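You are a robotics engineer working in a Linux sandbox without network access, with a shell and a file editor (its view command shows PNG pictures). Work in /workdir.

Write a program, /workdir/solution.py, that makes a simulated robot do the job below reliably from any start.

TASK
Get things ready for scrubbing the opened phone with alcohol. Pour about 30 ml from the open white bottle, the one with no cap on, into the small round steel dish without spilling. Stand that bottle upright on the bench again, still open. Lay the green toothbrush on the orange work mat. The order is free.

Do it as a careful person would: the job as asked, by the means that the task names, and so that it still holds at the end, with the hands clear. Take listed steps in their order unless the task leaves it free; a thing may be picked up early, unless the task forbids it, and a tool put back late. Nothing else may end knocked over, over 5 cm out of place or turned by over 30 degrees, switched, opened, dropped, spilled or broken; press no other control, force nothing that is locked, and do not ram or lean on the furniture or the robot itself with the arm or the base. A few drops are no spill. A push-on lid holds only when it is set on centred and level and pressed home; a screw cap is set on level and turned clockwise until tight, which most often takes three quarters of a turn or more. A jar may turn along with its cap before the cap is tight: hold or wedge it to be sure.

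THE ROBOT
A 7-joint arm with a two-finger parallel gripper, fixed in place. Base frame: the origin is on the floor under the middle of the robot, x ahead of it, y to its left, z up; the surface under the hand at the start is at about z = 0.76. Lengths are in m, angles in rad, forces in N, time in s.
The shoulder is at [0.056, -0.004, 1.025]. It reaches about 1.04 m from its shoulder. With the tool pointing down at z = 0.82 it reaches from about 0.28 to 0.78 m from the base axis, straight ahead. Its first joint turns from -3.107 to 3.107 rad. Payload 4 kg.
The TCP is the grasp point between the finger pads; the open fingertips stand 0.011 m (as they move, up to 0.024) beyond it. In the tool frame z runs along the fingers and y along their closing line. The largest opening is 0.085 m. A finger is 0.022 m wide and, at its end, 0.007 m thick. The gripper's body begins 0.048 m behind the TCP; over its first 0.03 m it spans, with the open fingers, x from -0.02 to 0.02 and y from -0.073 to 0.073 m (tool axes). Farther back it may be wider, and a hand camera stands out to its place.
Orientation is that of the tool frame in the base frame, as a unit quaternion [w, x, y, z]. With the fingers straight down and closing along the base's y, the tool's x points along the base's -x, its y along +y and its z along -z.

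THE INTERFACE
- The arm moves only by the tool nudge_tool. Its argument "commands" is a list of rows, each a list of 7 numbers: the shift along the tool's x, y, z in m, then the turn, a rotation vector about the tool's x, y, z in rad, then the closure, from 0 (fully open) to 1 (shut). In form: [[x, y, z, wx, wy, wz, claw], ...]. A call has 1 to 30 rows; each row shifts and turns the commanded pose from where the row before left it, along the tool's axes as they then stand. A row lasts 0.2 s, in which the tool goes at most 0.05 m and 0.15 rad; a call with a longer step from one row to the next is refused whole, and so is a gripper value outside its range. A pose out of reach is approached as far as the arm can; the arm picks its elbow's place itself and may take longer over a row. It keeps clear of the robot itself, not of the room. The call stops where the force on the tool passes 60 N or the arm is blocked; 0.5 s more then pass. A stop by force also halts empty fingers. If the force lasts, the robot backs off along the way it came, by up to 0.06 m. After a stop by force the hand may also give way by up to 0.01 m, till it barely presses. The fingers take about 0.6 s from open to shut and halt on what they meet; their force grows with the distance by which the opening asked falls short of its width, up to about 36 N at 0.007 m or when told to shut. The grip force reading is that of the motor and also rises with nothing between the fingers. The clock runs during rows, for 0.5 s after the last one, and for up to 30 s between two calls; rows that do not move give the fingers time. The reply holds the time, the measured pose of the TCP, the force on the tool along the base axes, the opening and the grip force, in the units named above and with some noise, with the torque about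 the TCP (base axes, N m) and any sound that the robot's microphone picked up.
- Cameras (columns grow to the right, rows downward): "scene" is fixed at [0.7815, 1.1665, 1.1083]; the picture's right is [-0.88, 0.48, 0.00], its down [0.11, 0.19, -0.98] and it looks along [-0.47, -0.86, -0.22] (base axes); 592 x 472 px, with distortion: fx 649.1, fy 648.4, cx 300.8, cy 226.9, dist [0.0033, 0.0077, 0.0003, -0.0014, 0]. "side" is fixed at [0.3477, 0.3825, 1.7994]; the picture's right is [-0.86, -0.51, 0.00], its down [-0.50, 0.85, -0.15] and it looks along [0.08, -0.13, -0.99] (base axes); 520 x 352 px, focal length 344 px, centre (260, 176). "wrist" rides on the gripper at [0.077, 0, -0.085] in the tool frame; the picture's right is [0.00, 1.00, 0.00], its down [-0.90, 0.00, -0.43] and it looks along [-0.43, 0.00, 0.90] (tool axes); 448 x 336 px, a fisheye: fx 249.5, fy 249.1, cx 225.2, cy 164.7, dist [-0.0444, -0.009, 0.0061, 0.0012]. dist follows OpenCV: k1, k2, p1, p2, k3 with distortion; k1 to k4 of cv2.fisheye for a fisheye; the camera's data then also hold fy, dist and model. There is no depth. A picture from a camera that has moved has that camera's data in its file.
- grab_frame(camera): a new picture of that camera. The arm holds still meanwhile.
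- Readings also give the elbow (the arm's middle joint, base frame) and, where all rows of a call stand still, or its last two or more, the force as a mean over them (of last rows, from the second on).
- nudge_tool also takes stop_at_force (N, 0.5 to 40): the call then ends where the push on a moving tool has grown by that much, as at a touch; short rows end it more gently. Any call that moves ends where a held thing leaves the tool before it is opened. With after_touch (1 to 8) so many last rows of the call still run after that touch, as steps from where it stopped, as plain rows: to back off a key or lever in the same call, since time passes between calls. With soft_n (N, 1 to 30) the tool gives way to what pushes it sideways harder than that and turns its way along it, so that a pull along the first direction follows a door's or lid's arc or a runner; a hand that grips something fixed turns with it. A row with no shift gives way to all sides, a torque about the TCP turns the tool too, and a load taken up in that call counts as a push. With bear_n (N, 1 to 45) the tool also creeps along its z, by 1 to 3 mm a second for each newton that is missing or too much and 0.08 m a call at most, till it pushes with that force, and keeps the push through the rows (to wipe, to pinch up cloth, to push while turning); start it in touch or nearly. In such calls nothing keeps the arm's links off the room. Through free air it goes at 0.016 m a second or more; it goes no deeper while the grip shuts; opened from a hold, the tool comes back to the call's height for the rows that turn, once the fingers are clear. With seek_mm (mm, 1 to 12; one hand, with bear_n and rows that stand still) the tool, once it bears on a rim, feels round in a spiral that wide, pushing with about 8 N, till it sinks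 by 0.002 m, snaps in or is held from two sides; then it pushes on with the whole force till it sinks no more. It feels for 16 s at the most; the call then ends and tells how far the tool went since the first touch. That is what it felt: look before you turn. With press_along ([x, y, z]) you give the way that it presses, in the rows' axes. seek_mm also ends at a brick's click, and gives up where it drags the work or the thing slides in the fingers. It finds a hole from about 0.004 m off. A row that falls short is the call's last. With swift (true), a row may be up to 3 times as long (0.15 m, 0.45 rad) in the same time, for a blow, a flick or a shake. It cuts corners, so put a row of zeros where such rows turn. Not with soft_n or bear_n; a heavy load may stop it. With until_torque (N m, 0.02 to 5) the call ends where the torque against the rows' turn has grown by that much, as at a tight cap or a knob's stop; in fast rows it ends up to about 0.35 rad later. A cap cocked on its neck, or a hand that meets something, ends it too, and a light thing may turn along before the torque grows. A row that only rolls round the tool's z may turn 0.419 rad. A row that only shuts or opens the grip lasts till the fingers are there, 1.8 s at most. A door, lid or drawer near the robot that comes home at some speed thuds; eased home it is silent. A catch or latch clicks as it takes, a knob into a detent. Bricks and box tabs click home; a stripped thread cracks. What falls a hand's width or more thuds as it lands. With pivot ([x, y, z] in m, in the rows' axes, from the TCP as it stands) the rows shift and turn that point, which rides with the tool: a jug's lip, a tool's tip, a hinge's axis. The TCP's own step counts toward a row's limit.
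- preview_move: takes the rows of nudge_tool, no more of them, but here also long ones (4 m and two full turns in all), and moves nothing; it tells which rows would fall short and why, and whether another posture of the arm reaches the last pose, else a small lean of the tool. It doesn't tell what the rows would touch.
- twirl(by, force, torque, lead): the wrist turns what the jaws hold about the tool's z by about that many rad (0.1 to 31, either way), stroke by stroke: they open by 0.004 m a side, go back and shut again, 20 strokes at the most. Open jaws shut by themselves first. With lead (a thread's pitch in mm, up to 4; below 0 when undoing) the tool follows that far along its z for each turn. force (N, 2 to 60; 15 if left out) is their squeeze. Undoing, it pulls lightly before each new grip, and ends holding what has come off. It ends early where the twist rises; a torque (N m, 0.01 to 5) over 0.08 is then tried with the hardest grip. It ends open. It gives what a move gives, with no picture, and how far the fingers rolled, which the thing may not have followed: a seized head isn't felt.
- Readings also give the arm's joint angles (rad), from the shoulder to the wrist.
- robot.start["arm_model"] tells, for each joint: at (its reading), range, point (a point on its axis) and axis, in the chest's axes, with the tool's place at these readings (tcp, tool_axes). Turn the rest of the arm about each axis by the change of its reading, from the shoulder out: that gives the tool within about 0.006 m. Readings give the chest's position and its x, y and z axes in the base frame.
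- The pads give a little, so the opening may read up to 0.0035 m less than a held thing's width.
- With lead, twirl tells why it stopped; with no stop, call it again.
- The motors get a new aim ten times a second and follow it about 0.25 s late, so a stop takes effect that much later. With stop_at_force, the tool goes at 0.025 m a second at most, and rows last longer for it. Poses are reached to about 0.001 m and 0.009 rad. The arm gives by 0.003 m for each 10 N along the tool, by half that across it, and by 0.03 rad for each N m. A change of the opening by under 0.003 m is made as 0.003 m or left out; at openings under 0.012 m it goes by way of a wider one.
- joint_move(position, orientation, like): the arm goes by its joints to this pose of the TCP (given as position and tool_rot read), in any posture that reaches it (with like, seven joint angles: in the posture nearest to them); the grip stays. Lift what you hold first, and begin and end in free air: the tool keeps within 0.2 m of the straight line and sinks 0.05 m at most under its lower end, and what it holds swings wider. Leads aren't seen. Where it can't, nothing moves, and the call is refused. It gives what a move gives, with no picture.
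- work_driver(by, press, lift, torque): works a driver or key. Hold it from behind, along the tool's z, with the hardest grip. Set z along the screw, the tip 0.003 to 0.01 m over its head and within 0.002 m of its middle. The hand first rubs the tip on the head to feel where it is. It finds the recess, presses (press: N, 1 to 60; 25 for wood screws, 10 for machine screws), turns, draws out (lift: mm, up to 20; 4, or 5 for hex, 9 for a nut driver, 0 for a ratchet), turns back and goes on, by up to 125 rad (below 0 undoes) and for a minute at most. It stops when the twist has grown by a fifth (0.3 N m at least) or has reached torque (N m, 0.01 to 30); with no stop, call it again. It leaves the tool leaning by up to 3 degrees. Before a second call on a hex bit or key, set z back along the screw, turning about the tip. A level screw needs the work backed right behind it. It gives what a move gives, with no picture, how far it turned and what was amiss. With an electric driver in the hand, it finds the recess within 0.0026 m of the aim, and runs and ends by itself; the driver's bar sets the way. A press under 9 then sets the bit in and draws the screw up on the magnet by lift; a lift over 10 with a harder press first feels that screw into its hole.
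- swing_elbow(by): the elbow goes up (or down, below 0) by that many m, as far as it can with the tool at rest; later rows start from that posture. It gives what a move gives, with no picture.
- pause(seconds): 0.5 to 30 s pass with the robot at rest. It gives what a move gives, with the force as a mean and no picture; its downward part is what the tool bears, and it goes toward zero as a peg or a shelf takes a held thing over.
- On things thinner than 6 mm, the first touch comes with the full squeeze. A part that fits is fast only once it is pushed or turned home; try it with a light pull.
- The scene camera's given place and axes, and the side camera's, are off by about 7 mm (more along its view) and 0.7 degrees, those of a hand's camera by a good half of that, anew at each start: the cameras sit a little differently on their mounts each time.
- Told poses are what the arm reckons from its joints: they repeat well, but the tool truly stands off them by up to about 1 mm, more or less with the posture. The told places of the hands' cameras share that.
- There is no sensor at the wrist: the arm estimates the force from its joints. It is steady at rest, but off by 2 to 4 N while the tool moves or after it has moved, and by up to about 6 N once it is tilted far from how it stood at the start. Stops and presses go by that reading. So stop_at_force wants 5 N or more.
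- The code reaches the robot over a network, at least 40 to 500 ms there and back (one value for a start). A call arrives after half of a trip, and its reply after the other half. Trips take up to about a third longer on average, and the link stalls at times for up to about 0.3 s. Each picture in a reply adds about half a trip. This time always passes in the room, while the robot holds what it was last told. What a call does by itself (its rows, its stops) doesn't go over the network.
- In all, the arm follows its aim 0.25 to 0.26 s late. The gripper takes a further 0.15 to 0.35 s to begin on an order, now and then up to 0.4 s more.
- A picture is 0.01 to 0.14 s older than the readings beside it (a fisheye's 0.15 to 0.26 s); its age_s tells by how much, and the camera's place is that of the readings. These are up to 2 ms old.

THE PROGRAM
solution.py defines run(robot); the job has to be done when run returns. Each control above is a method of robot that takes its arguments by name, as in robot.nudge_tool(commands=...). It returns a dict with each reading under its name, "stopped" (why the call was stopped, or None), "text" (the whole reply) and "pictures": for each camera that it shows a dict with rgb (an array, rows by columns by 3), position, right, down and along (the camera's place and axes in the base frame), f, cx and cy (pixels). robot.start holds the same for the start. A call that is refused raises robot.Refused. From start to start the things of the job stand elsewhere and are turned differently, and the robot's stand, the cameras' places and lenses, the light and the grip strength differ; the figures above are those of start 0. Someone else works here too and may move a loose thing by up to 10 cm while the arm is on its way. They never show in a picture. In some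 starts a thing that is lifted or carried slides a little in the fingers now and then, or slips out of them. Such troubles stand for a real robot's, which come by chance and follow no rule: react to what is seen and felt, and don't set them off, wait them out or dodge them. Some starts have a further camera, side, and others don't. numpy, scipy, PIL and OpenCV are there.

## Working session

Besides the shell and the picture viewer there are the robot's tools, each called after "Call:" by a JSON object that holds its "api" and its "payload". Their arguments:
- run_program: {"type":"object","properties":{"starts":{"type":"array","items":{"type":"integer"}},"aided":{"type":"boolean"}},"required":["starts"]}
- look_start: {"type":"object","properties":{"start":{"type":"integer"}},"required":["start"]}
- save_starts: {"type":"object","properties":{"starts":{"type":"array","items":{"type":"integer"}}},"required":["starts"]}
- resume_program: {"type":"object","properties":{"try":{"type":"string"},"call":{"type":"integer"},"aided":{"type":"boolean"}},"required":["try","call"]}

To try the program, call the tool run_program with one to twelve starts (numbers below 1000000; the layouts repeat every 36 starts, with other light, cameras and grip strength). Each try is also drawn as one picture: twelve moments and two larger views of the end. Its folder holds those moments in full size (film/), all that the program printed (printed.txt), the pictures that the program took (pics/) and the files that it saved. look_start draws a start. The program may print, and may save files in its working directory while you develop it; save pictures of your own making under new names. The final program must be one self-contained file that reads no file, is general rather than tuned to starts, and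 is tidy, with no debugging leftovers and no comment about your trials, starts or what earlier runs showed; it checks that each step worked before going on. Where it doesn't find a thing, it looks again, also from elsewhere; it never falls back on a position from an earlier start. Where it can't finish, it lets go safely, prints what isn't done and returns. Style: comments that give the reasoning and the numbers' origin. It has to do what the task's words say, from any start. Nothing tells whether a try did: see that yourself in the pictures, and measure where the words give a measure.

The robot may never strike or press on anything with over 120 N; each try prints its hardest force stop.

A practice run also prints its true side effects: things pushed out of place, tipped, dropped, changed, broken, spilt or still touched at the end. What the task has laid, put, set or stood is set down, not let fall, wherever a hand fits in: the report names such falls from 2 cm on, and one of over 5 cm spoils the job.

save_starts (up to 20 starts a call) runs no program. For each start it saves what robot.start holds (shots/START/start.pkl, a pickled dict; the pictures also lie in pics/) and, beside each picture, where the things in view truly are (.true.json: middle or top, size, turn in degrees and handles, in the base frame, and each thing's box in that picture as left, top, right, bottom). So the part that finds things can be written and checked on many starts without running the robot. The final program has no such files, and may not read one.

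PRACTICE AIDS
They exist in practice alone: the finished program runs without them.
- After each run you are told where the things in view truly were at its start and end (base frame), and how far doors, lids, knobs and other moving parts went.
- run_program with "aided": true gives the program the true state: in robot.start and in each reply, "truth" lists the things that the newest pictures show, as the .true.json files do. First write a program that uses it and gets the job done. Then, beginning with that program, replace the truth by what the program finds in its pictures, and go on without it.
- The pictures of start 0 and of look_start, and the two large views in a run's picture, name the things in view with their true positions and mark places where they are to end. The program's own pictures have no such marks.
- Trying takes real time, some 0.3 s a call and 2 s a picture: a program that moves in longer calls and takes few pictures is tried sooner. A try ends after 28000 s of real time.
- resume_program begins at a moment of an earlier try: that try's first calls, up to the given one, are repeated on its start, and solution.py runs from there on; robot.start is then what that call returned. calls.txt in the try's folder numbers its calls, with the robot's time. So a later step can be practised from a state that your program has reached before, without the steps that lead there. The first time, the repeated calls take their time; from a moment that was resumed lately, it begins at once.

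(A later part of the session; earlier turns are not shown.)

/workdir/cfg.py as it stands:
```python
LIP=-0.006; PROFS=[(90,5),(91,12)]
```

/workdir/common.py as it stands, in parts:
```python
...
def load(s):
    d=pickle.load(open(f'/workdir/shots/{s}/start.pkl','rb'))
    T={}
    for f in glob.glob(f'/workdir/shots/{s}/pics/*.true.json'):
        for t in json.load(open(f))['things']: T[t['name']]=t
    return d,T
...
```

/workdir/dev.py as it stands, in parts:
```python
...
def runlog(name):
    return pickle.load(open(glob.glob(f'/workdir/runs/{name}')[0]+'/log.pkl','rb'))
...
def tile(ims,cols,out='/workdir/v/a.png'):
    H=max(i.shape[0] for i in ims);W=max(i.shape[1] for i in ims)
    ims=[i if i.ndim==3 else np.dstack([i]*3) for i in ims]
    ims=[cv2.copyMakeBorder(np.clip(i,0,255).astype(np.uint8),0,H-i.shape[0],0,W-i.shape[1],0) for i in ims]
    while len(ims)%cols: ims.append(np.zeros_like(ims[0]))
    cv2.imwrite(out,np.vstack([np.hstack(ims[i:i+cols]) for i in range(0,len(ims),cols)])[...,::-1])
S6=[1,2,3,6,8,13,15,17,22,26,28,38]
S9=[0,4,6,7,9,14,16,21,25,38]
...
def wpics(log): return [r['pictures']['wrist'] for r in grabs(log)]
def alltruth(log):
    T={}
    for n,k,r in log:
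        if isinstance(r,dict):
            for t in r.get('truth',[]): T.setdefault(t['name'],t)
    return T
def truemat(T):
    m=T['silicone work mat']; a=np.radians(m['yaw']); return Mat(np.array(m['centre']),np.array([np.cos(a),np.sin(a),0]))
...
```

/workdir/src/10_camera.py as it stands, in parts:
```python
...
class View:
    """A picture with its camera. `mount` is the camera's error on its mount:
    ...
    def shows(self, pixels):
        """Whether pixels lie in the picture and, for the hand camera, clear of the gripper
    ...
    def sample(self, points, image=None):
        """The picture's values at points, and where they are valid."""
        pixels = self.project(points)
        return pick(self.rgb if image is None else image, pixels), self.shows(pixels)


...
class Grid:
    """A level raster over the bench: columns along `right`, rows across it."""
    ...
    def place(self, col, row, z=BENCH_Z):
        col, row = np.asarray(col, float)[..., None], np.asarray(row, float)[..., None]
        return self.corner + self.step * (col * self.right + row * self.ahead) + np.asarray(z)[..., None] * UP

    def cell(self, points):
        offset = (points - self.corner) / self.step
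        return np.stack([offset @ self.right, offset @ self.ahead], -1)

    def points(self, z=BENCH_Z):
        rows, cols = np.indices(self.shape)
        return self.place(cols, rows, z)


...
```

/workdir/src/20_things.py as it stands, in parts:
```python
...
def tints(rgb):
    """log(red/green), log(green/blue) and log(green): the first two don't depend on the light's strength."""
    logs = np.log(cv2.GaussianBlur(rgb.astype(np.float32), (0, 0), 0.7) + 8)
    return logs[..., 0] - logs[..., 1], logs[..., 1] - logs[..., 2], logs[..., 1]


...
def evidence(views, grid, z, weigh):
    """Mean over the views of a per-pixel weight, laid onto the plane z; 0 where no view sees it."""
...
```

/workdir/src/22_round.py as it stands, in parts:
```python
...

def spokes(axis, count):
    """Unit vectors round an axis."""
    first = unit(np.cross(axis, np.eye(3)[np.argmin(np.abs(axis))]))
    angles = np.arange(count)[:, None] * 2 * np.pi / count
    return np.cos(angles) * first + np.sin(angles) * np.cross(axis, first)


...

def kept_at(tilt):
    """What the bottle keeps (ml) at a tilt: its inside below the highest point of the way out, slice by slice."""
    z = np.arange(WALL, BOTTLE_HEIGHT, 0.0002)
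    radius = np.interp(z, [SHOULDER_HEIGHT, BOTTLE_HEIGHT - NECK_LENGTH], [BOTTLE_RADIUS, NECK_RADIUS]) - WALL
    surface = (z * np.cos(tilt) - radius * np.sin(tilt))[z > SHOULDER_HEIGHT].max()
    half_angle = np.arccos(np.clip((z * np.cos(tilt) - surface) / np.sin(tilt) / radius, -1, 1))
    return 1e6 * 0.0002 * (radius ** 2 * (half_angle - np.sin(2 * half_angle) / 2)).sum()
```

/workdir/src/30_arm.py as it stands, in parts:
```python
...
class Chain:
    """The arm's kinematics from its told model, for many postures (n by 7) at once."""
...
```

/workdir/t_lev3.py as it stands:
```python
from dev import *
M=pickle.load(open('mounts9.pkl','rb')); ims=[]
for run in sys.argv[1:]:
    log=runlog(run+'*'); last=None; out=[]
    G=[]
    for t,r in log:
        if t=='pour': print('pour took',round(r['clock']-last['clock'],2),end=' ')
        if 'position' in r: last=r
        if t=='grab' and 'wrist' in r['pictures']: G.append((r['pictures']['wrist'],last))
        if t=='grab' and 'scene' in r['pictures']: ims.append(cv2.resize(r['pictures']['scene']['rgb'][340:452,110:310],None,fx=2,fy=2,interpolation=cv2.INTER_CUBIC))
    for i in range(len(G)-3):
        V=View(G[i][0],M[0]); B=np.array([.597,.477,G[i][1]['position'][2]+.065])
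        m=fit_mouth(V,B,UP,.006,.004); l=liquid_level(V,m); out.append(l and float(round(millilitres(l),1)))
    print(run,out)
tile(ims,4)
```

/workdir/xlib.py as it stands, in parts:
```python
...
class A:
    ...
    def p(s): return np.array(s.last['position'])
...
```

Call:
{"api": "resume_program", "payload": {"try": "004_start0", "call": 20}}

```text
start 0: the program ran to its end; ended at 106 s after 34 calls; force stops 0; side effects: none; picture: runs/010_start0/film.png
truly, at the start (base frame, m): alcohol refill bottle middle [0.597, 0.478, 0.817], turned 101.0 degrees; steel dish middle [0.516, 0.574, 0.771], turned 35.0 degrees; repair bench top [0.63, 0.572, 0.76], turned -45.0 degrees; cleaning toothbrush middle [0.409, 0.407, 0.766], turned -109.0 degrees; silicone work mat middle [0.285, 0.52, 0.761], turned -47.0 degrees; bath start button middle [0.614, -0.034, 0.81], slid to -0.0 (shut 0.0, open 0.002); small display middle [0.526, 0.112, 0.761], turned -44.0 degrees; bath lid middle [0.694, -0.064, 0.848], turned to -0.0 degrees (shut 0.0, open 100.0); large data plug middle [0.447, -0.1, 0.763], turned -45.0 degrees; booster button middle [0.479, -0.192, 0.784], slid to -0.0 (shut 0.0, open 0.002); small data plug middle [0.386, -0.161, 0.763], turned -45.0 degrees; ultrasonic bath middle [0.68, -0.051, 0.802], turned -135.0 degrees; heating plate dial middle [0.735, 0.107, 0.821], turned to 0.0 degrees (shut 0.0, open 180.0); battery booster middle [0.534, -0.201, 0.774], turned -135.0 degrees; black data lead middle [0.318, -0.031, 0.715]; button phone board middle [0.495, 0.273, 0.768], turned -51.0 degrees
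truly, at the end (base frame, m): alcohol refill bottle middle [0.598, 0.478, 0.817], turned 101.0 degrees; steel dish middle [0.516, 0.574, 0.771], turned 35.0 degrees; repair bench top [0.63, 0.572, 0.76], turned -45.0 degrees; cleaning toothbrush middle [0.409, 0.407, 0.766], turned -109.0 degrees; silicone work mat middle [0.285, 0.52, 0.761], turned -47.0 degrees; tin lid middle [0.414, 0.567, 0.77], turned -45.0 degrees; solder paste tin middle [0.414, 0.567, 0.766], turned -45.0 degrees; plastic opening wedge middle [0.531, 0.399, 0.762], turned -57.0 degrees; flux syringe middle [0.54, 0.367, 0.77], turned 27.0 degrees; charging board middle [0.338, 0.412, 0.763], turned -117.0 degrees; syringe plunger middle [0.473, 0.334, 0.771], slid to 0.0 (shut 0.0, open 0.019); opening pick middle [0.571, 0.602, 0.761], turned -5.0 degrees; opening pick middle [0.599, 0.581, 0.761], turned 65.0 degrees; phone main board middle [0.288, 0.505, 0.763], turned -28.0 degrees; bottle side middle [0.445, 0.679, 0.797], slid to -0.0 (shut 0.0, open 0.005); spout cap middle [0.435, 0.69, 0.867], turned -45.0 degrees
truly, parts that move: bath start button slides from 0 (shut) to 2 (open) mm: -0 at the start, -0 to -0 on the way, -0 at the end; bath lid turns from 0 (shut) to 100 (open) degrees: -0 at the start, -0 to -0 on the way, -0 at the end; booster button slides from 0 (shut) to 2 (open) mm: -0 at the start, -0 to -0 on the way, -0 at the end; heating plate dial turns from 0 (shut) to 180 (open) degrees: 0 at the start, 0 to 0 on the way, 0 at the end; syringe plunger slides from 0 (shut) to 19 (open) mm: 0 at the start, 0 to 0 on the way, 0 at the end; bottle side slides from 0 (shut) to 5 (open) mm: -0 at the start, -0 to -0 on the way, -0 at the end
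```

```bash
cd /workdir && echo 'LIP=-0.006; PROFS=[(87,20),(94,4)]' > cfg.py; cat xlib.py cfg.py x2.py > solution.py
```

```text
(no output)
```

Call:
{"api": "resume_program", "payload": {"try": "004_start0", "call": 20}}

```text
start 0: the program ran to its end; ended at 105 s after 34 calls; force stops 0; side effects: none; picture: runs/011_start0/film.png
truly, at the start (base frame, m): alcohol refill bottle middle [0.597, 0.478, 0.817], turned 101.0 degrees; steel dish middle [0.516, 0.574, 0.771], turned 35.0 degrees; repair bench top [0.63, 0.572, 0.76], turned -45.0 degrees; cleaning toothbrush middle [0.409, 0.407, 0.766], turned -109.0 degrees; silicone work mat middle [0.285, 0.52, 0.761], turned -47.0 degrees; bath start button middle [0.614, -0.034, 0.81], slid to -0.0 (shut 0.0, open 0.002); small display middle [0.526, 0.112, 0.761], turned -44.0 degrees; bath lid middle [0.694, -0.064, 0.848], turned to -0.0 degrees (shut 0.0, open 100.0); large data plug middle [0.447, -0.1, 0.763], turned -45.0 degrees; booster button middle [0.479, -0.192, 0.784], slid to -0.0 (shut 0.0, open 0.002); small data plug middle [0.386, -0.161, 0.763], turned -45.0 degrees; ultrasonic bath middle [0.68, -0.051, 0.802], turned -135.0 degrees; heating plate dial middle [0.735, 0.107, 0.821], turned to 0.0 degrees (shut 0.0, open 180.0); battery booster middle [0.534, -0.201, 0.774], turned -135.0 degrees; black data lead middle [0.318, -0.031, 0.715]; button phone board middle [0.495, 0.273, 0.768], turned -51.0 degrees
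truly, at the end (base frame, m): alcohol refill bottle middle [0.596, 0.477, 0.817], turned 101.0 degrees; steel dish middle [0.516, 0.574, 0.771], turned 35.0 degrees; repair bench top [0.63, 0.572, 0.76], turned -45.0 degrees; cleaning toothbrush middle [0.409, 0.407, 0.766], turned -109.0 degrees; silicone work mat middle [0.285, 0.52, 0.761], turned -47.0 degrees; tin lid middle [0.414, 0.567, 0.77], turned -45.0 degrees; solder paste tin middle [0.414, 0.567, 0.766], turned -45.0 degrees; plastic opening wedge middle [0.531, 0.399, 0.762], turned -57.0 degrees; flux syringe middle [0.54, 0.367, 0.77], turned 27.0 degrees; charging board middle [0.338, 0.412, 0.763], turned -117.0 degrees; syringe plunger middle [0.473, 0.334, 0.771], slid to 0.0 (shut 0.0, open 0.019); opening pick middle [0.571, 0.602, 0.761], turned -5.0 degrees; opening pick middle [0.599, 0.581, 0.761], turned 65.0 degrees; phone main board middle [0.288, 0.505, 0.763], turned -28.0 degrees; bottle side middle [0.445, 0.679, 0.797], slid to -0.0 (shut 0.0, open 0.005); spout cap middle [0.435, 0.69, 0.867], turned -45.0 degrees
truly, parts that move: bath start button slides from 0 (shut) to 2 (open) mm: -0 at the start, -0 to -0 on the way, -0 at the end; bath lid turns from 0 (shut) to 100 (open) degrees: -0 at the start, -0 to -0 on the way, -0 at the end; booster button slides from 0 (shut) to 2 (open) mm: -0 at the start, -0 to -0 on the way, -0 at the end; heating plate dial turns from 0 (shut) to 180 (open) degrees: 0 at the start, 0 to 0 on the way, 0 at the end; syringe plunger slides from 0 (shut) to 19 (open) mm: 0 at the start, 0 to 0 on the way, 0 at the end; bottle side slides from 0 (shut) to 5 (open) mm: -0 at the start, -0 to -0 on the way, -0 at the end
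```

```bash
cd /workdir && echo 'LIP=-0.006; PROFS=[(90,5),(91,12)]' > cfg.py; cat xlib.py cfg.py x2.py > solution.py
```

```text
(no output)
```

Call:
{"api": "resume_program", "payload": {"try": "004_start0", "call": 20}}

```text
start 0: the program ran to its end; ended at 104 s after 34 calls; force stops 0; side effects: none; picture: runs/012_start0/film.png
truly, at the start (base frame, m): alcohol refill bottle middle [0.597, 0.478, 0.817], turned 101.0 degrees; steel dish middle [0.516, 0.574, 0.771], turned 35.0 degrees; repair bench top [0.63, 0.572, 0.76], turned -45.0 degrees; cleaning toothbrush middle [0.409, 0.407, 0.766], turned -109.0 degrees; silicone work mat middle [0.285, 0.52, 0.761], turned -47.0 degrees; bath start button middle [0.614, -0.034, 0.81], slid to -0.0 (shut 0.0, open 0.002); small display middle [0.526, 0.112, 0.761], turned -44.0 degrees; bath lid middle [0.694, -0.064, 0.848], turned to -0.0 degrees (shut 0.0, open 100.0); large data plug middle [0.447, -0.1, 0.763], turned -45.0 degrees; booster button middle [0.479, -0.192, 0.784], slid to -0.0 (shut 0.0, open 0.002); small data plug middle [0.386, -0.161, 0.763], turned -45.0 degrees; ultrasonic bath middle [0.68, -0.051, 0.802], turned -135.0 degrees; heating plate dial middle [0.735, 0.107, 0.821], turned to 0.0 degrees (shut 0.0, open 180.0); battery booster middle [0.534, -0.201, 0.774], turned -135.0 degrees; black data lead middle [0.318, -0.031, 0.715]; button phone board middle [0.495, 0.273, 0.768], turned -51.0 degrees
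truly, at the end (base frame, m): alcohol refill bottle middle [0.597, 0.478, 0.817], turned 101.0 degrees; steel dish middle [0.516, 0.574, 0.771], turned 35.0 degrees; repair bench top [0.63, 0.572, 0.76], turned -45.0 degrees; cleaning toothbrush middle [0.409, 0.407, 0.766], turned -109.0 degrees; silicone work mat middle [0.285, 0.52, 0.761], turned -47.0 degrees; tin lid middle [0.414, 0.567, 0.77], turned -45.0 degrees; solder paste tin middle [0.414, 0.567, 0.766], turned -45.0 degrees; plastic opening wedge middle [0.531, 0.399, 0.762], turned -57.0 degrees; flux syringe middle [0.54, 0.367, 0.77], turned 27.0 degrees; charging board middle [0.338, 0.412, 0.763], turned -117.0 degrees; syringe plunger middle [0.473, 0.334, 0.771], slid to 0.0 (shut 0.0, open 0.019); opening pick middle [0.571, 0.602, 0.761], turned -5.0 degrees; opening pick middle [0.599, 0.581, 0.761], turned 65.0 degrees; phone main board middle [0.288, 0.505, 0.763], turned -28.0 degrees; bottle side middle [0.445, 0.679, 0.797], slid to -0.0 (shut 0.0, open 0.005); spout cap middle [0.435, 0.69, 0.867], turned -45.0 degrees
truly, parts that move: bath start button slides from 0 (shut) to 2 (open) mm: -0 at the start, -0 to -0 on the way, -0 at the end; bath lid turns from 0 (shut) to 100 (open) degrees: -0 at the start, -0 to -0 on the way, -0 at the end; booster button slides from 0 (shut) to 2 (open) mm: -0 at the start, -0 to -0 on the way, -0 at the end; heating plate dial turns from 0 (shut) to 180 (open) degrees: 0 at the start, 0 to 0 on the way, 0 at the end; syringe plunger slides from 0 (shut) to 19 (open) mm: 0 at the start, 0 to 0 on the way, 0 at the end; bottle side slides from 0 (shut) to 5 (open) mm: -0 at the start, -0 to -0 on the way, -0 at the end
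```

```bash
cd /workdir && python t_lev3.py 010 011 012
```

```text
pour took 5.0 pour took 5.0 010 [104.2, 70.7, 50.5]
pour took 6.6 pour took 3.4 011 [104.2, 76.8, 58.1]
pour took 3.6 pour took 5.0 012 [104.2, 72.3, 58.6]
```

View /workdir/v/a.png

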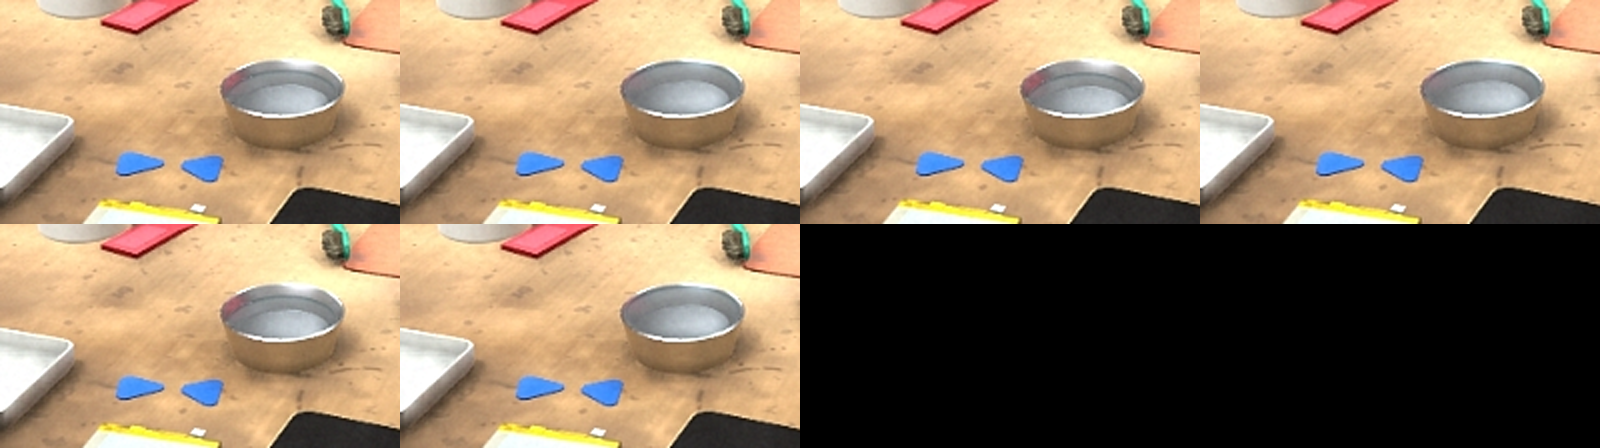

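```bash
cd /workdir && python - <<'E'
s=open('src/22_round.py').read()
i=s.index('def kept_at')
s=s[:i].rstrip()+'\n'
s=s.replace('''def spokes(''','''def ring_mean(weights, grid, inner, outer):
    """At each cell, the mean weight between two radii round it."""
    reach = int(outer / grid.step) + 1
    radii = np.hypot(*np.mgrid[-reach:reach + 1, -reach:reach + 1]) * grid.step
    kernel = ((radii >= inner) & (radii <= outer)).astype(np.float32)
    return cv2.filter2D(weights, -1, kernel / kernel.sum(), borderType=cv2.BORDER_CONSTANT)


def peak(scores, grid, z):
    _, best, _, spot = cv2.minMaxLoc(scores)
    return grid.place(*spot, z), best


def greyness(rgb):
    """1 where a pixel has no colour, falling to 0 on the way to the wood's (0.53 in the sum of the tints)
    and as fast toward any other colour. A camera's cast is worth up to 0.2."""
    red, yellow, _ = tints(rgb)
    return np.clip((0.42 - np.maximum(np.abs(red + yellow), 2 * np.abs(red - yellow))) / 0.16, 0, 1)


def whiteness(rgb):
    """0 for the picture's usual pixel, which is wood, and 1 where its weakest channel is 1.5 times as bright."""
    weakest = np.log(cv2.GaussianBlur(rgb.min(2).astype(np.float32), (0, 0), 0.7) + 8)
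    return np.clip((weakest - np.median(weakest[:len(weakest) // 2])) / 0.4, 0, 1)


def find_dish(views, grid):
    """Centre of the dish's rim, or None: a grey disc of its size that ends all round, is not black like
    the jar's lid, and whose wall is not white like the tray or the bottles."""
    def steel(rgb):
        light = tints(rgb)[2]
        return greyness(rgb) * (light > np.median(light) - 1.0)

    z = BENCH_Z + DISH_HEIGHT
    grey, white = evidence(views, grid, z, steel), evidence(views, grid, z, whiteness)
    scores = ring_mean(grey, grid, 0, DISH_RADIUS) - ring_mean(grey, grid, DISH_RADIUS, DISH_RADIUS + 0.008) \\
        - 0.5 * ring_mean(white, grid, 0.8 * DISH_RADIUS, DISH_RADIUS + 0.004)
    centre, score = peak(scores, grid, z)
    DBG.append(scores)
    return centre if score > 0.4 else None


def find_bottle(views, grid):
    """Centre of the open bottle's mouth, or None: an upright white body with a dark, colourless hole
    on top. The capped bottle is blue there."""
    top = BENCH_Z + BOTTLE_HEIGHT
    body = np.min([ring_mean(evidence(views, grid, BENCH_Z + h, whiteness), grid, 0.012, 0.022)
                   for h in (0.04, 0.06, SHOULDER_HEIGHT)], 0)
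    white = evidence(views, grid, top, whiteness)
    hole = evidence(views, grid, top, lambda rgb: (1 - whiteness(rgb)) * (tints(rgb)[0] > -0.3))
    scores = body * ring_mean(hole, grid, 0, 0.009) * ring_mean(white, grid, 0.011, NECK_RADIUS + 0.001)
    centre, score = peak(scores, grid, top)
    DBG.append(scores)
    return centre if score > 0.15 else None


def spokes(''',1)
open('src/22_round.py','w').write('DBG=[]\n'+s)
E
cat > src/24_stereo.py <<'E'
# ---------------------------------------------------------------- what stands in the way

def raised_points(view, others):
    """Points of whatever stands on the bench, by stereo: for each pixel the height at which the
    other views agree best with it, kept where they agree well and clearly better than on the bench."""
    def window(image):
        return cv2.blur(image, (7, 7))

    def light(v):
        return np.log(cv2.GaussianBlur(v.rgb.astype(np.float32).mean(2), (0, 0), 0.8) + 8)

    pixels = np.stack(np.indices(view.rgb.shape[:2])[::-1], -1).astype(float)
    rays = view.rays(pixels)
    rays /= -np.minimum(rays[..., 2:], -0.2)
    own = light(view)
    mean = window(own)
    # The floor under the variances, (1 % of the brightness) squared, keeps blank patches from matching.
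    spread = window(own * own) - mean * mean + 1e-4
    heights = BENCH_Z + np.arange(0, 0.17, 0.005)
    match = np.zeros((len(heights), *own.shape), np.float32)
    for other in others:
        image = light(other)
        for layer, z in zip(match, heights):
            seen, valid = other.sample(view.at + rays * (view.at[2] - z), image)
            seen_mean = window(seen)
            layer += valid * (window(own * seen) - mean * seen_mean) / len(others) \
                / np.sqrt(spread * (window(seen * seen) - seen_mean * seen_mean + 1e-4))
    best = match.argmax(0)
    good = view.shows(pixels) & (match.max(0) > 0.85) & (match.max(0) > match[:2].max(0) + 0.1)
    good &= (best > 1) & (best < len(heights) - 1)
    # A true surface gives patches of like heights; chance matches are specks.
    good &= np.abs(best - cv2.medianBlur((best * good).astype(np.uint8), 5)) <= 1
    return (view.at + rays * (view.at[2] - heights[best])[..., None])[good]
E
cat > t_det.py <<'E'
from dev import *
M=pickle.load(open('mounts9.pkl','rb')); ims=[]
def second(S,g):
    S=S.copy(); _,b,_,p=cv2.minMaxLoc(S); cv2.circle(S,p,int(.025/g.step),-9,-1); return round(b,2),round(float(S.max()),2)
for s in S9:
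    log=runlog(f'009_start{s}'); P=wpics(log); T=alltruth(log); mat=truemat(T); V=[View(p,M[s]) for p in P]
    g=Grid(mat.place(.17,.15,0),(.7,.6),.002,mat.right); W=[V[i] for i in(0,1,4,7)]
    d=find_dish(W,g); sd=second(DBG[-1],g); b=find_bottle(W,g); sb=second(DBG[-1],g)
    f=lambda p,n:None if p is None else ((p-T[n]['centre'])[:2]*1e3).round(0)
    t=time.time(); pts=np.concatenate([raised_points(V[i],V[i+1:i+3]) for i in(1,4,7)]); t=time.time()-t
    print(s,f(d,'steel dish'),sd,f(b,'alcohol refill bottle'),sb,len(pts),round(t,1))
    im=V[4].sample(g.points())[0]; im=(im*(.5*255/np.percentile(im,98))).astype(np.uint8)
    pts=pts[np.argsort(pts[:,2])]; c=g.cell(pts).round().astype(int); ok=(c>=0).all(1)&(c<g.shape[::-1]).all(1)
    im[c[ok,1],c[ok,0]]=cv2.applyColorMap(((pts[ok,2]-.76)/.17*255).astype(np.uint8)[:,None],cv2.COLORMAP_JET)[:,0,::-1]
    ims.append(im[::-1])
tile(ims,5)
E
python t_det.py
```

```text
0 [-1. -4.] (0.53, 0.41) [ 1. -0.] (0.82, 0.29) 21308 3.1
4 [-3. -3.] (0.62, 0.42) [-3. -1.] (0.79, 0.29) 22359 2.6
6 [ 2. -4.] (0.59, 0.41) [ 3. -0.] (0.85, 0.3) 13599 2.4
7 [-2.  0.] (0.65, 0.42) [-2. -1.] (0.7, 0.28) 21032 2.3
9 [ 1. -2.] (0.66, 0.46) [1. 1.] (0.87, 0.28) 20460 2.4
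14 [-3. -2.] (0.69, 0.45) [-3.  1.] (0.82, 0.31) 20385 2.4
16 [-0. -4.] (0.69, 0.49) [ 1. -2.] (0.82, 0.27) 21815 2.4
21 [-1. -2.] (0.55, 0.46) [-1. -1.] (0.83, 0.27) 19430 2.5
25 [-2. -4.] (0.55, 0.44) [-3. -3.] (0.72, 0.28) 22351 2.5
38 [ 1. -2.] (0.62, 0.43) [ 0. -0.] (0.86, 0.3) 21675 2.5
```

View /workdir/v/a.png

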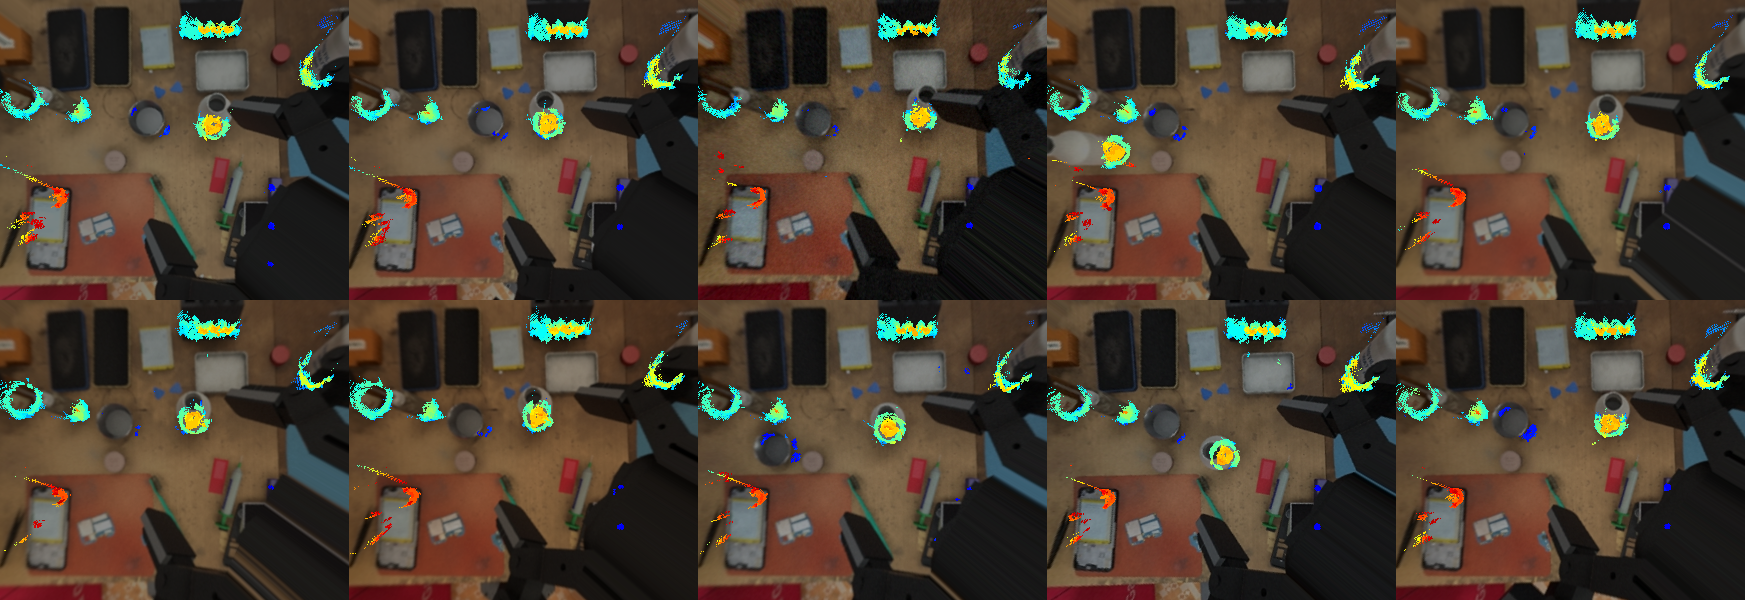

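```bash
cd /workdir && python - <<'E'
s=open('src/22_round.py').read()
i=s.index('def ring_mean'); j=s.index('def peak')
s=s[:i]+'''def ring_mean(weights, grid, inner, outer, sector=None):
    """At each cell, the mean weight between two radii round it, all round or in one twelfth of the circle."""
    reach = int(outer / grid.step) + 1
    y, x = np.mgrid[-reach:reach + 1, -reach:reach + 1] * grid.step
    kernel = (np.hypot(x, y) >= inner) & (np.hypot(x, y) <= outer)
    if sector is not None:
        kernel &= np.floor(np.arctan2(y, x) * 6 / np.pi) % 12 == sector
    return cv2.filter2D(weights, -1, kernel / kernel.sum(), borderType=cv2.BORDER_CONSTANT)


'''+s[j:]
i=s.index('def find_dish'); j=s.index('def find_bottle')
s=s[:i]+'''def find_dish(views, grid):
    """Centre of the dish's rim, or None: a grey disc of its size that ends all round, and is not mostly
    black like a phone or the jar's lid, nor white at its edge like the tray and the bottles."""
    def blackness(rgb):
        light = tints(rgb)[2]
        return light < np.median(light) - 0.7

    z = BENCH_Z + DISH_HEIGHT
    grey, white, black = (evidence(views, grid, z, weigh) for weigh in (greyness, whiteness, blackness))
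    edges = np.sort([ring_mean(grey, grid, DISH_RADIUS - 0.008, DISH_RADIUS, k)
                     - ring_mean(grey, grid, DISH_RADIUS, DISH_RADIUS + 0.008, k) for k in range(12)], 0)
    # The two poorest sectors are forgiven, for a neighbour or a finger in the way, and the best four ignored.
    scores = edges[2:8].mean(0) * ring_mean(grey * (1 - black), grid, 0, 0.02) \\
        * (1 - ring_mean(white, grid, 0.8 * DISH_RADIUS, DISH_RADIUS))
    centre, score = peak(scores, grid, z)
    DBG.append(scores)
    return centre if score > 0.2 else None


'''+s[j:]
open('src/22_round.py','w').write(s)
E
cat > t_det2.py <<'E'
from dev import *
M=pickle.load(open('mounts9.pkl','rb')); ims=[]
def second(S,g):
    S=S.copy(); _,b,_,p=cv2.minMaxLoc(S); cv2.circle(S,p,int(.025/g.step),-9,-1); return '%.2f/%.2f'%(b,S.max())
def sets():
    for s in S9:
        log=runlog(f'009_start{s}'); yield s,[View(p,M[s]) for p in wpics(log)],alltruth(log),[(0,1,4,7),(4,),(7,),(1,)]
    for s in S6:
        log=runlog(f'006_start{s}'); T={}
        for t,r in log: T.update({x['name']:x for x in r.get('truth',[]) if x['name'] not in T})
        yield s,[View(r['pictures']['wrist']) for t,r in log if t=='grab'],T,[(0,1,4,5),(4,),(5,),(7,)]
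for s,V,T,groups in sets():
    mat=truemat(T); g=Grid(mat.place(.17,.15,0),(.7,.6),.002,mat.right); o=[];o2=[]
    for G in groups:
        W=[V[i] for i in G]
        f=lambda p,n:'--' if p is None else '%d'%(np.linalg.norm((p-T[n]['centre'])[:2])*1e3)
        d=find_dish(W,g); o.append(f(d,'steel dish')+' '+second(DBG[-1],g)); b=find_bottle(W,g); o2.append(f(b,'alcohol refill bottle')+' '+second(DBG[-1],g))
    print(s,'|',', '.join(o),'|',', '.join(o2))
E
python t_det2.py
```

```text
0 | 4 0.43/0.24, 4 0.60/0.14, 7 0.42/0.34, 5 0.46/0.24 | 0 0.82/0.29, 265 0.33/0.29, 0 0.76/0.31, 1 0.84/0.32
4 | 4 0.49/0.22, 2 0.56/0.14, 5 0.53/0.30, 4 0.45/0.21 | 2 0.79/0.29, 1 0.62/0.32, 2 0.90/0.31, 2 0.83/0.31
6 | 4 0.44/0.21, 6 0.56/0.12, 4 0.49/0.29, 6 0.40/0.22 | 2 0.85/0.30, 66 0.31/0.31, 2 0.83/0.31, 1 0.92/0.29
7 | 4 0.51/0.22, 3 0.53/0.14, 3 0.58/0.29, 4 0.45/0.20 | 2 0.70/0.28, 0 0.83/0.30, 3 0.75/0.30, 435 0.27/0.25
9 | 4 0.50/0.23, 4 0.60/0.13, 3 0.57/0.25, 4 0.43/0.22 | 1 0.87/0.28, 260 0.38/0.30, 1 0.87/0.31, 2 0.87/0.35
14 | 5 0.47/0.19, 5 0.56/0.16, 5 0.53/0.18, 5 0.40/0.17 | 3 0.82/0.31, 1 0.37/0.32, 1 0.90/0.30, 3 0.85/0.28
16 | 3 0.43/0.13, 5 0.48/0.13, 3 0.48/0.39, 4 0.39/0.12 | 2 0.82/0.27, 2 0.71/0.33, 2 0.90/0.33, 4 0.84/0.25
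21 | 0 0.44/0.26, 5 0.51/0.19, 5 0.50/0.32, 483 0.24/0.10 | 1 0.83/0.27, 0 0.69/0.33, 2 0.85/0.30, 1 0.89/0.27
25 | 5 0.45/0.26, 6 0.54/0.14, 6 0.47/0.35, 2 0.45/0.24 | 3 0.72/0.28, 2 0.69/0.30, 3 0.71/0.29, 4 0.86/0.31
38 | 4 0.46/0.22, 4 0.52/0.13, 3 0.52/0.27, 6 0.39/0.19 | 0 0.86/0.30, 269 0.33/0.30, 0 0.88/0.30, 0 0.88/0.32
1 | 10 0.47/0.17, 240 0.46/0.45, 11 0.60/0.16, 8 0.56/0.21 | 8 0.70/0.28, 11 0.91/0.35, 275 0.26/0.24, 7 0.75/0.31
2 | 3 0.41/0.27, 234 0.49/0.45, 4 0.52/0.12, 5 0.47/0.22 | 3 0.66/0.27, 5 0.85/0.32, 330 0.26/0.26, 2 0.82/0.31
3 | 4 0.51/0.22, 6 0.50/0.47, 2 0.58/0.10, 3 0.56/0.27 | 5 0.65/0.27, 9 0.64/0.34, 209 0.24/0.23, 4 0.79/0.29
6 | 5 0.43/0.26, 3 0.38/0.28, 3 0.46/0.14, 5 0.52/0.28 | 9 0.74/0.27, 12 0.85/0.33, 349 0.28/0.26, 9 0.83/0.31
8 | 2 0.36/0.30, 231 0.52/0.47, 3 0.53/0.14, 7 0.61/0.30 | 4 0.52/0.25, 1 0.80/0.31, 220 0.28/0.23, 6 0.72/0.29
13 | 5 0.37/0.36, 238 0.45/0.32, 7 0.42/0.16, 7 0.50/0.28 | 5 0.63/0.30, 3 0.88/0.40, 260 0.29/0.26, 6 0.72/0.31
15 | 10 0.38/0.37, 184 0.52/0.47, 9 0.45/0.18, 15 0.21/0.16 | 8 0.57/0.26, 10 0.65/0.34, 426 0.28/0.24, 8 0.70/0.28
17 | 3 0.43/0.22, 236 0.46/0.44, 4 0.51/0.10, 3 0.51/0.16 | 7 0.54/0.27, 11 0.82/0.31, 338 0.27/0.22, 2 0.79/0.35
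22 | 2 0.51/0.14, 2 0.50/0.29, 4 0.56/0.09, 2 0.58/0.07 | 4 0.62/0.28, 5 0.72/0.33, 443 0.26/0.24, 3 0.87/0.31
26 | 8 0.44/0.19, 180 0.51/0.48, 6 0.54/0.24, 8 0.35/0.28 | 4 0.57/0.27, 3 0.90/0.35, 1 0.46/0.26, 4 0.79/0.28
28 | 3 0.53/0.22, 4 0.47/0.37, 5 0.61/0.15, 3 0.59/0.30 | 1 0.78/0.29, 1 0.90/0.38, 252 0.27/0.24, 1 0.72/0.29
38 | 6 0.43/0.24, 4 0.45/0.34, 4 0.45/0.10, 8 0.52/0.22 | 2 0.74/0.29, 2 0.85/0.32, 326 0.27/0.27, 3 0.79/0.29
```

```bash
cd /workdir && cat > t_det3.py <<'E'
from dev import *
ims=[]
for s,i in((8,4),(13,4),(15,4),(15,7),(26,7),(6,4)):
    log=runlog(f'006_start{s}'); T={}
    for t,r in log: T.update({x['name']:x for x in r.get('truth',[]) if x['name'] not in T})
    V=[View(r['pictures']['wrist']) for t,r in log if t=='grab'][i]
    mat=truemat(T); g=Grid(mat.place(.1,.1,0),(.56,.5),.002,mat.right)
    find_dish([V],g); im,ok=V.sample(g.points(.783))
    ims+=[(im*ok[...,None]*(255/np.percentile(im,99)))[::-1],255*evidence([V],g,.783,greyness)[::-1],np.clip(DBG[-1][::-1]*450,0,255)]
tile(ims,6)
E
python t_det3.py
```

```text
(no output)
```

View /workdir/v/a.png

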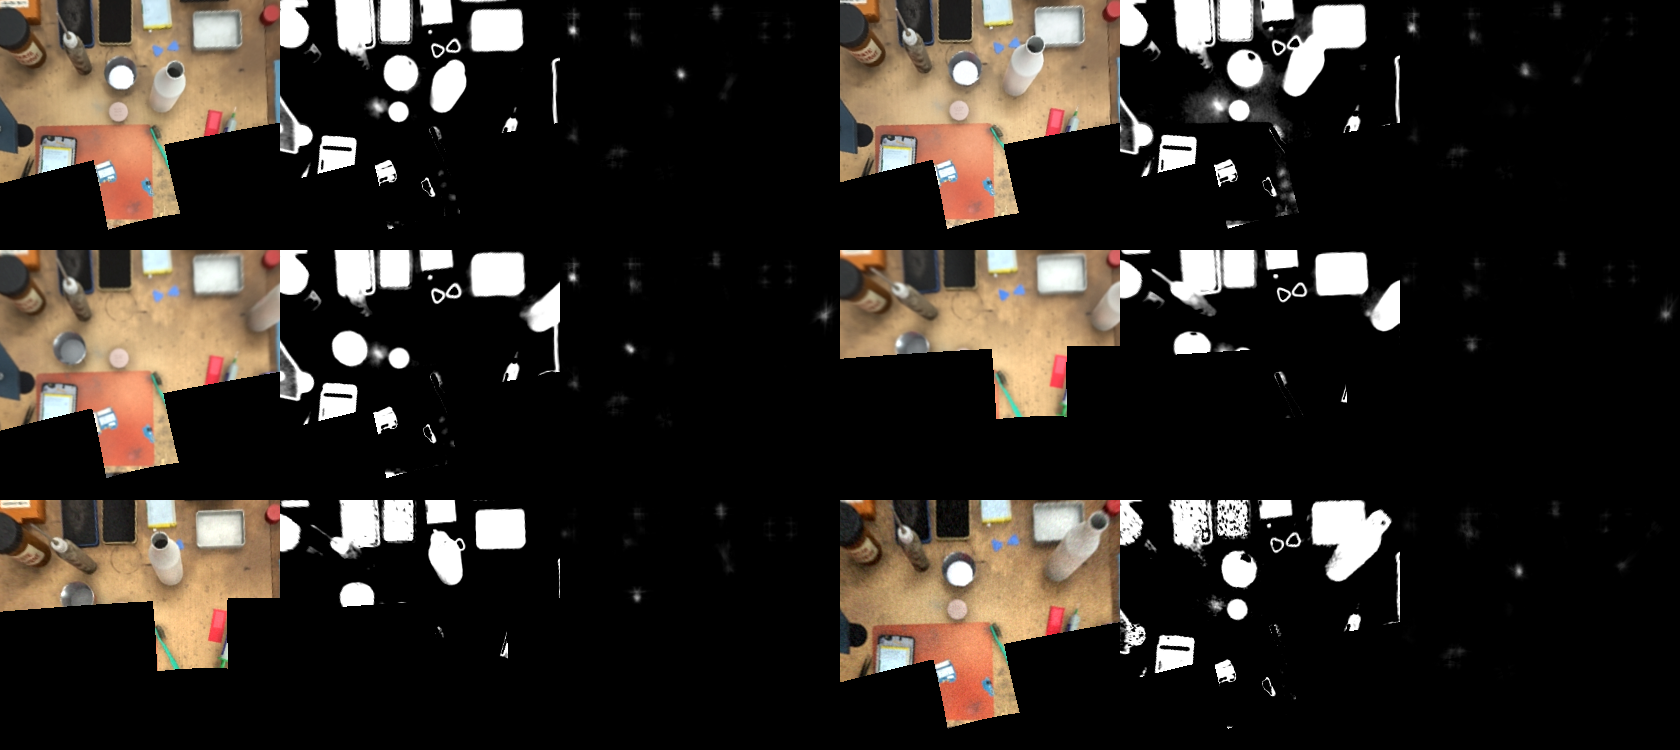

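```bash
cd /workdir && python - <<'E'
s=open('src/22_round.py').read()
i=s.index('def whiteness'); j=s.index('def find_bottle')
s=s[:i]+'''def paleness(rgb):
    """Log of a pixel's weakest channel over the usual one in the picture's upper half, which is wood:
    about 0.6 for white things, 0 to 0.7 for the dish's floor, under -0.5 for black things."""
    weakest = np.log(cv2.GaussianBlur(rgb.min(2).astype(np.float32), (0, 0), 0.7) + 8)
    return weakest - np.median(weakest[:len(weakest) // 2])


def whiteness(rgb):
    return np.clip(paleness(rgb) / 0.4, 0, 1)


def find_dish(views, grid):
    """Centre of the dish's rim, or None: a grey disc of its size that ends all round, is not black
    like a phone or the jar's lid, nor white at its edge like the tray and the bottles."""
    z, edge = BENCH_Z + DISH_HEIGHT, DISH_RADIUS + 0.001
    grey = evidence(views, grid, z, greyness)
    lit = evidence(views, grid, z, lambda rgb: np.clip(paleness(rgb) / 0.3 + 1.3, 0, 1))
    white = evidence(views, grid, z, lambda rgb: np.clip(paleness(rgb) / 0.3 - 1, 0, 1))
    steps = np.sort([ring_mean(grey, grid, edge - 0.006, edge, k) - ring_mean(grey, grid, edge, edge + 0.006, k)
                     for k in range(12)], 0)
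    # The two poorest sectors are forgiven, for a neighbour or a finger in the way, and the best four ignored.
    scores = steps[2:8].mean(0) * ring_mean(grey * lit, grid, 0, 0.02) * (1 - ring_mean(white, grid, edge - 0.008, edge))
    rough, score = peak(scores, grid, z)
    DBG.append(scores)
    near = np.linalg.norm(grid.points(z) - rough, axis=-1) < 0.008
    return peak(steps.mean(0) * near, grid, z)[0] if score > 0.3 else None


'''+s[j:]
s=s.replace("return centre if score > 0.15 else None","return centre if score > 0.42 else None")
open('src/22_round.py','w').write(s)
E
python t_det2.py | cut -d'|' -f1,2
```

```text
0 | 1 0.55/0.25, 1 0.67/0.18, 0 0.43/0.26, 2 0.63/0.25 
4 | 1 0.62/0.22, 1 0.69/0.18, 1 0.62/0.24, 1 0.66/0.20 
6 | 2 0.56/0.21, 4 0.69/0.14, 2 0.57/0.25, 4 0.56/0.23 
7 | 2 0.64/0.21, 2 0.69/0.17, 2 0.61/0.22, 2 0.61/0.19 
9 | 2 0.61/0.22, 2 0.67/0.16, 2 0.60/0.21, 2 0.59/0.20 
14 | 3 0.52/0.19, 2 0.62/0.15, 3 0.52/0.18, 2 0.55/0.16 
16 | 2 0.40/0.13, 2 0.47/0.14, 2 0.41/0.15, 2 0.41/0.12 
21 | 1 0.57/0.26, 1 0.62/0.17, 0 0.64/0.28, -- 0.25/0.12 
25 | 2 0.59/0.27, 2 0.73/0.18, 2 0.59/0.27, 2 0.59/0.23 
38 | 2 0.59/0.21, 2 0.67/0.15, 2 0.58/0.20, 2 0.54/0.19 
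1 | 8 0.49/0.19, 10 0.52/0.15, 9 0.56/0.12, 6 0.63/0.18 
2 | 2 0.44/0.20, 1 0.52/0.18, 6 0.56/0.12, 3 0.59/0.18 
3 | 2 0.60/0.20, 2 0.59/0.16, 0 0.65/0.13, 2 0.69/0.24 
6 | 7 0.54/0.27, 7 0.45/0.25, 7 0.55/0.12, 7 0.62/0.30 
8 | 3 0.40/0.21, 1 0.57/0.24, 4 0.64/0.13, 8 0.72/0.28 
13 | 8 0.43/0.26, 6 0.36/0.25, 9 0.52/0.14, 8 0.63/0.27 
15 | 9 0.43/0.34, 8 0.61/0.21, 9 0.60/0.15, -- 0.23/0.19 
17 | 1 0.42/0.19, 1 0.45/0.14, 4 0.44/0.13, 1 0.48/0.14 
22 | 0 0.54/0.14, 0 0.56/0.14, 2 0.59/0.10, 3 0.65/0.11 
26 | 6 0.51/0.19, 6 0.60/0.19, 4 0.66/0.20, 8 0.37/0.23 
28 | 0 0.61/0.23, 2 0.58/0.25, 3 0.68/0.12, 0 0.68/0.28 
38 | 4 0.50/0.20, 4 0.55/0.19, 3 0.57/0.11, 6 0.65/0.18 
```

```bash
cd /workdir && python - <<'E'
from dev import *
log=runlog('009_start7'); T=alltruth(log); mat=truemat(T); c=Chain(log[0][2])
loc=lambda p:np.r_[(p-mat.centre)@mat.right,(p-mat.centre)@mat.ahead,p[2]].round(3)
for n,k,r in log[-8:]:
    if isinstance(r,dict) and 'position' in r: print(n,np.round(k.get('like',[0]),2),r['clock'],loc(np.array(r['position'])),r['joint angles'],r['contact_force'],r['stopped'])
print([r['text'] for n,k,r in log if n=='joint_move'][-1][:900])
E
ls runs/009_start7/film
```

```text
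nudge_tool [0] 51.6 [0.119 0.045 1.018] [-0.995, 0.232, 0.017, 1.833, -0.389, 0.628, 0.716] [-1.7, 0.7, 0.9] None
pause [0] 53.1 [0.119 0.044 1.018] [-0.998, 0.232, 0.016, 1.834, -0.393, 0.628, 0.721] [-2.0, 0.5, 1.1] None
joint_move [-0.98  0.54  0.    1.87  1.62 -0.74 -0.95] 60.8 [-0.025  0.123  0.973] [-0.99, 0.543, -0.012, 1.873, 1.621, -0.731, -0.944] [-4.0, -0.6, 2.6] None
pause [0] 62.3 [-0.025  0.123  0.973] [-0.99, 0.543, -0.012, 1.871, 1.621, -0.731, -0.944] [-4.1, -0.6, 2.4] None
nudge_tool [0] 64.7 [-0.014  0.127  0.885] [-1.026, 0.735, -0.031, 1.911, 1.389, -0.754, -0.606] [-12.8, -7.4, 26.8] None
clock: 60.8
position: [0.5509, -0.3579, 0.9726]
tool_rot: [0.005, 0.887, -0.008, 0.462]
contact_force: [-4.0, -0.6, 2.6]
torque: [-0.05, -0.13, 0.02]
finger_gap: 0.0851
grip_force: 0.0
joint angles: [-0.99, 0.543, -0.012, 1.873, 1.621, -0.731, -0.944]
elbow: [0.175, -0.1841, 1.3849]
chest position: [0.0001, -0.0002, 1.0249]
chest axes: [[1.0, 0.0, 0.0], [0.0, 1.0, 0.0], [0.0, 0.0, 1.0]]
00_0s.png
01_12s.png
02_18s.png
03_18s.png
04_24s.png
05_31s.png
06_36s.png
07_44s.png
08_49s.png
09_49s.png
10_61s.png
11_65s.png
```

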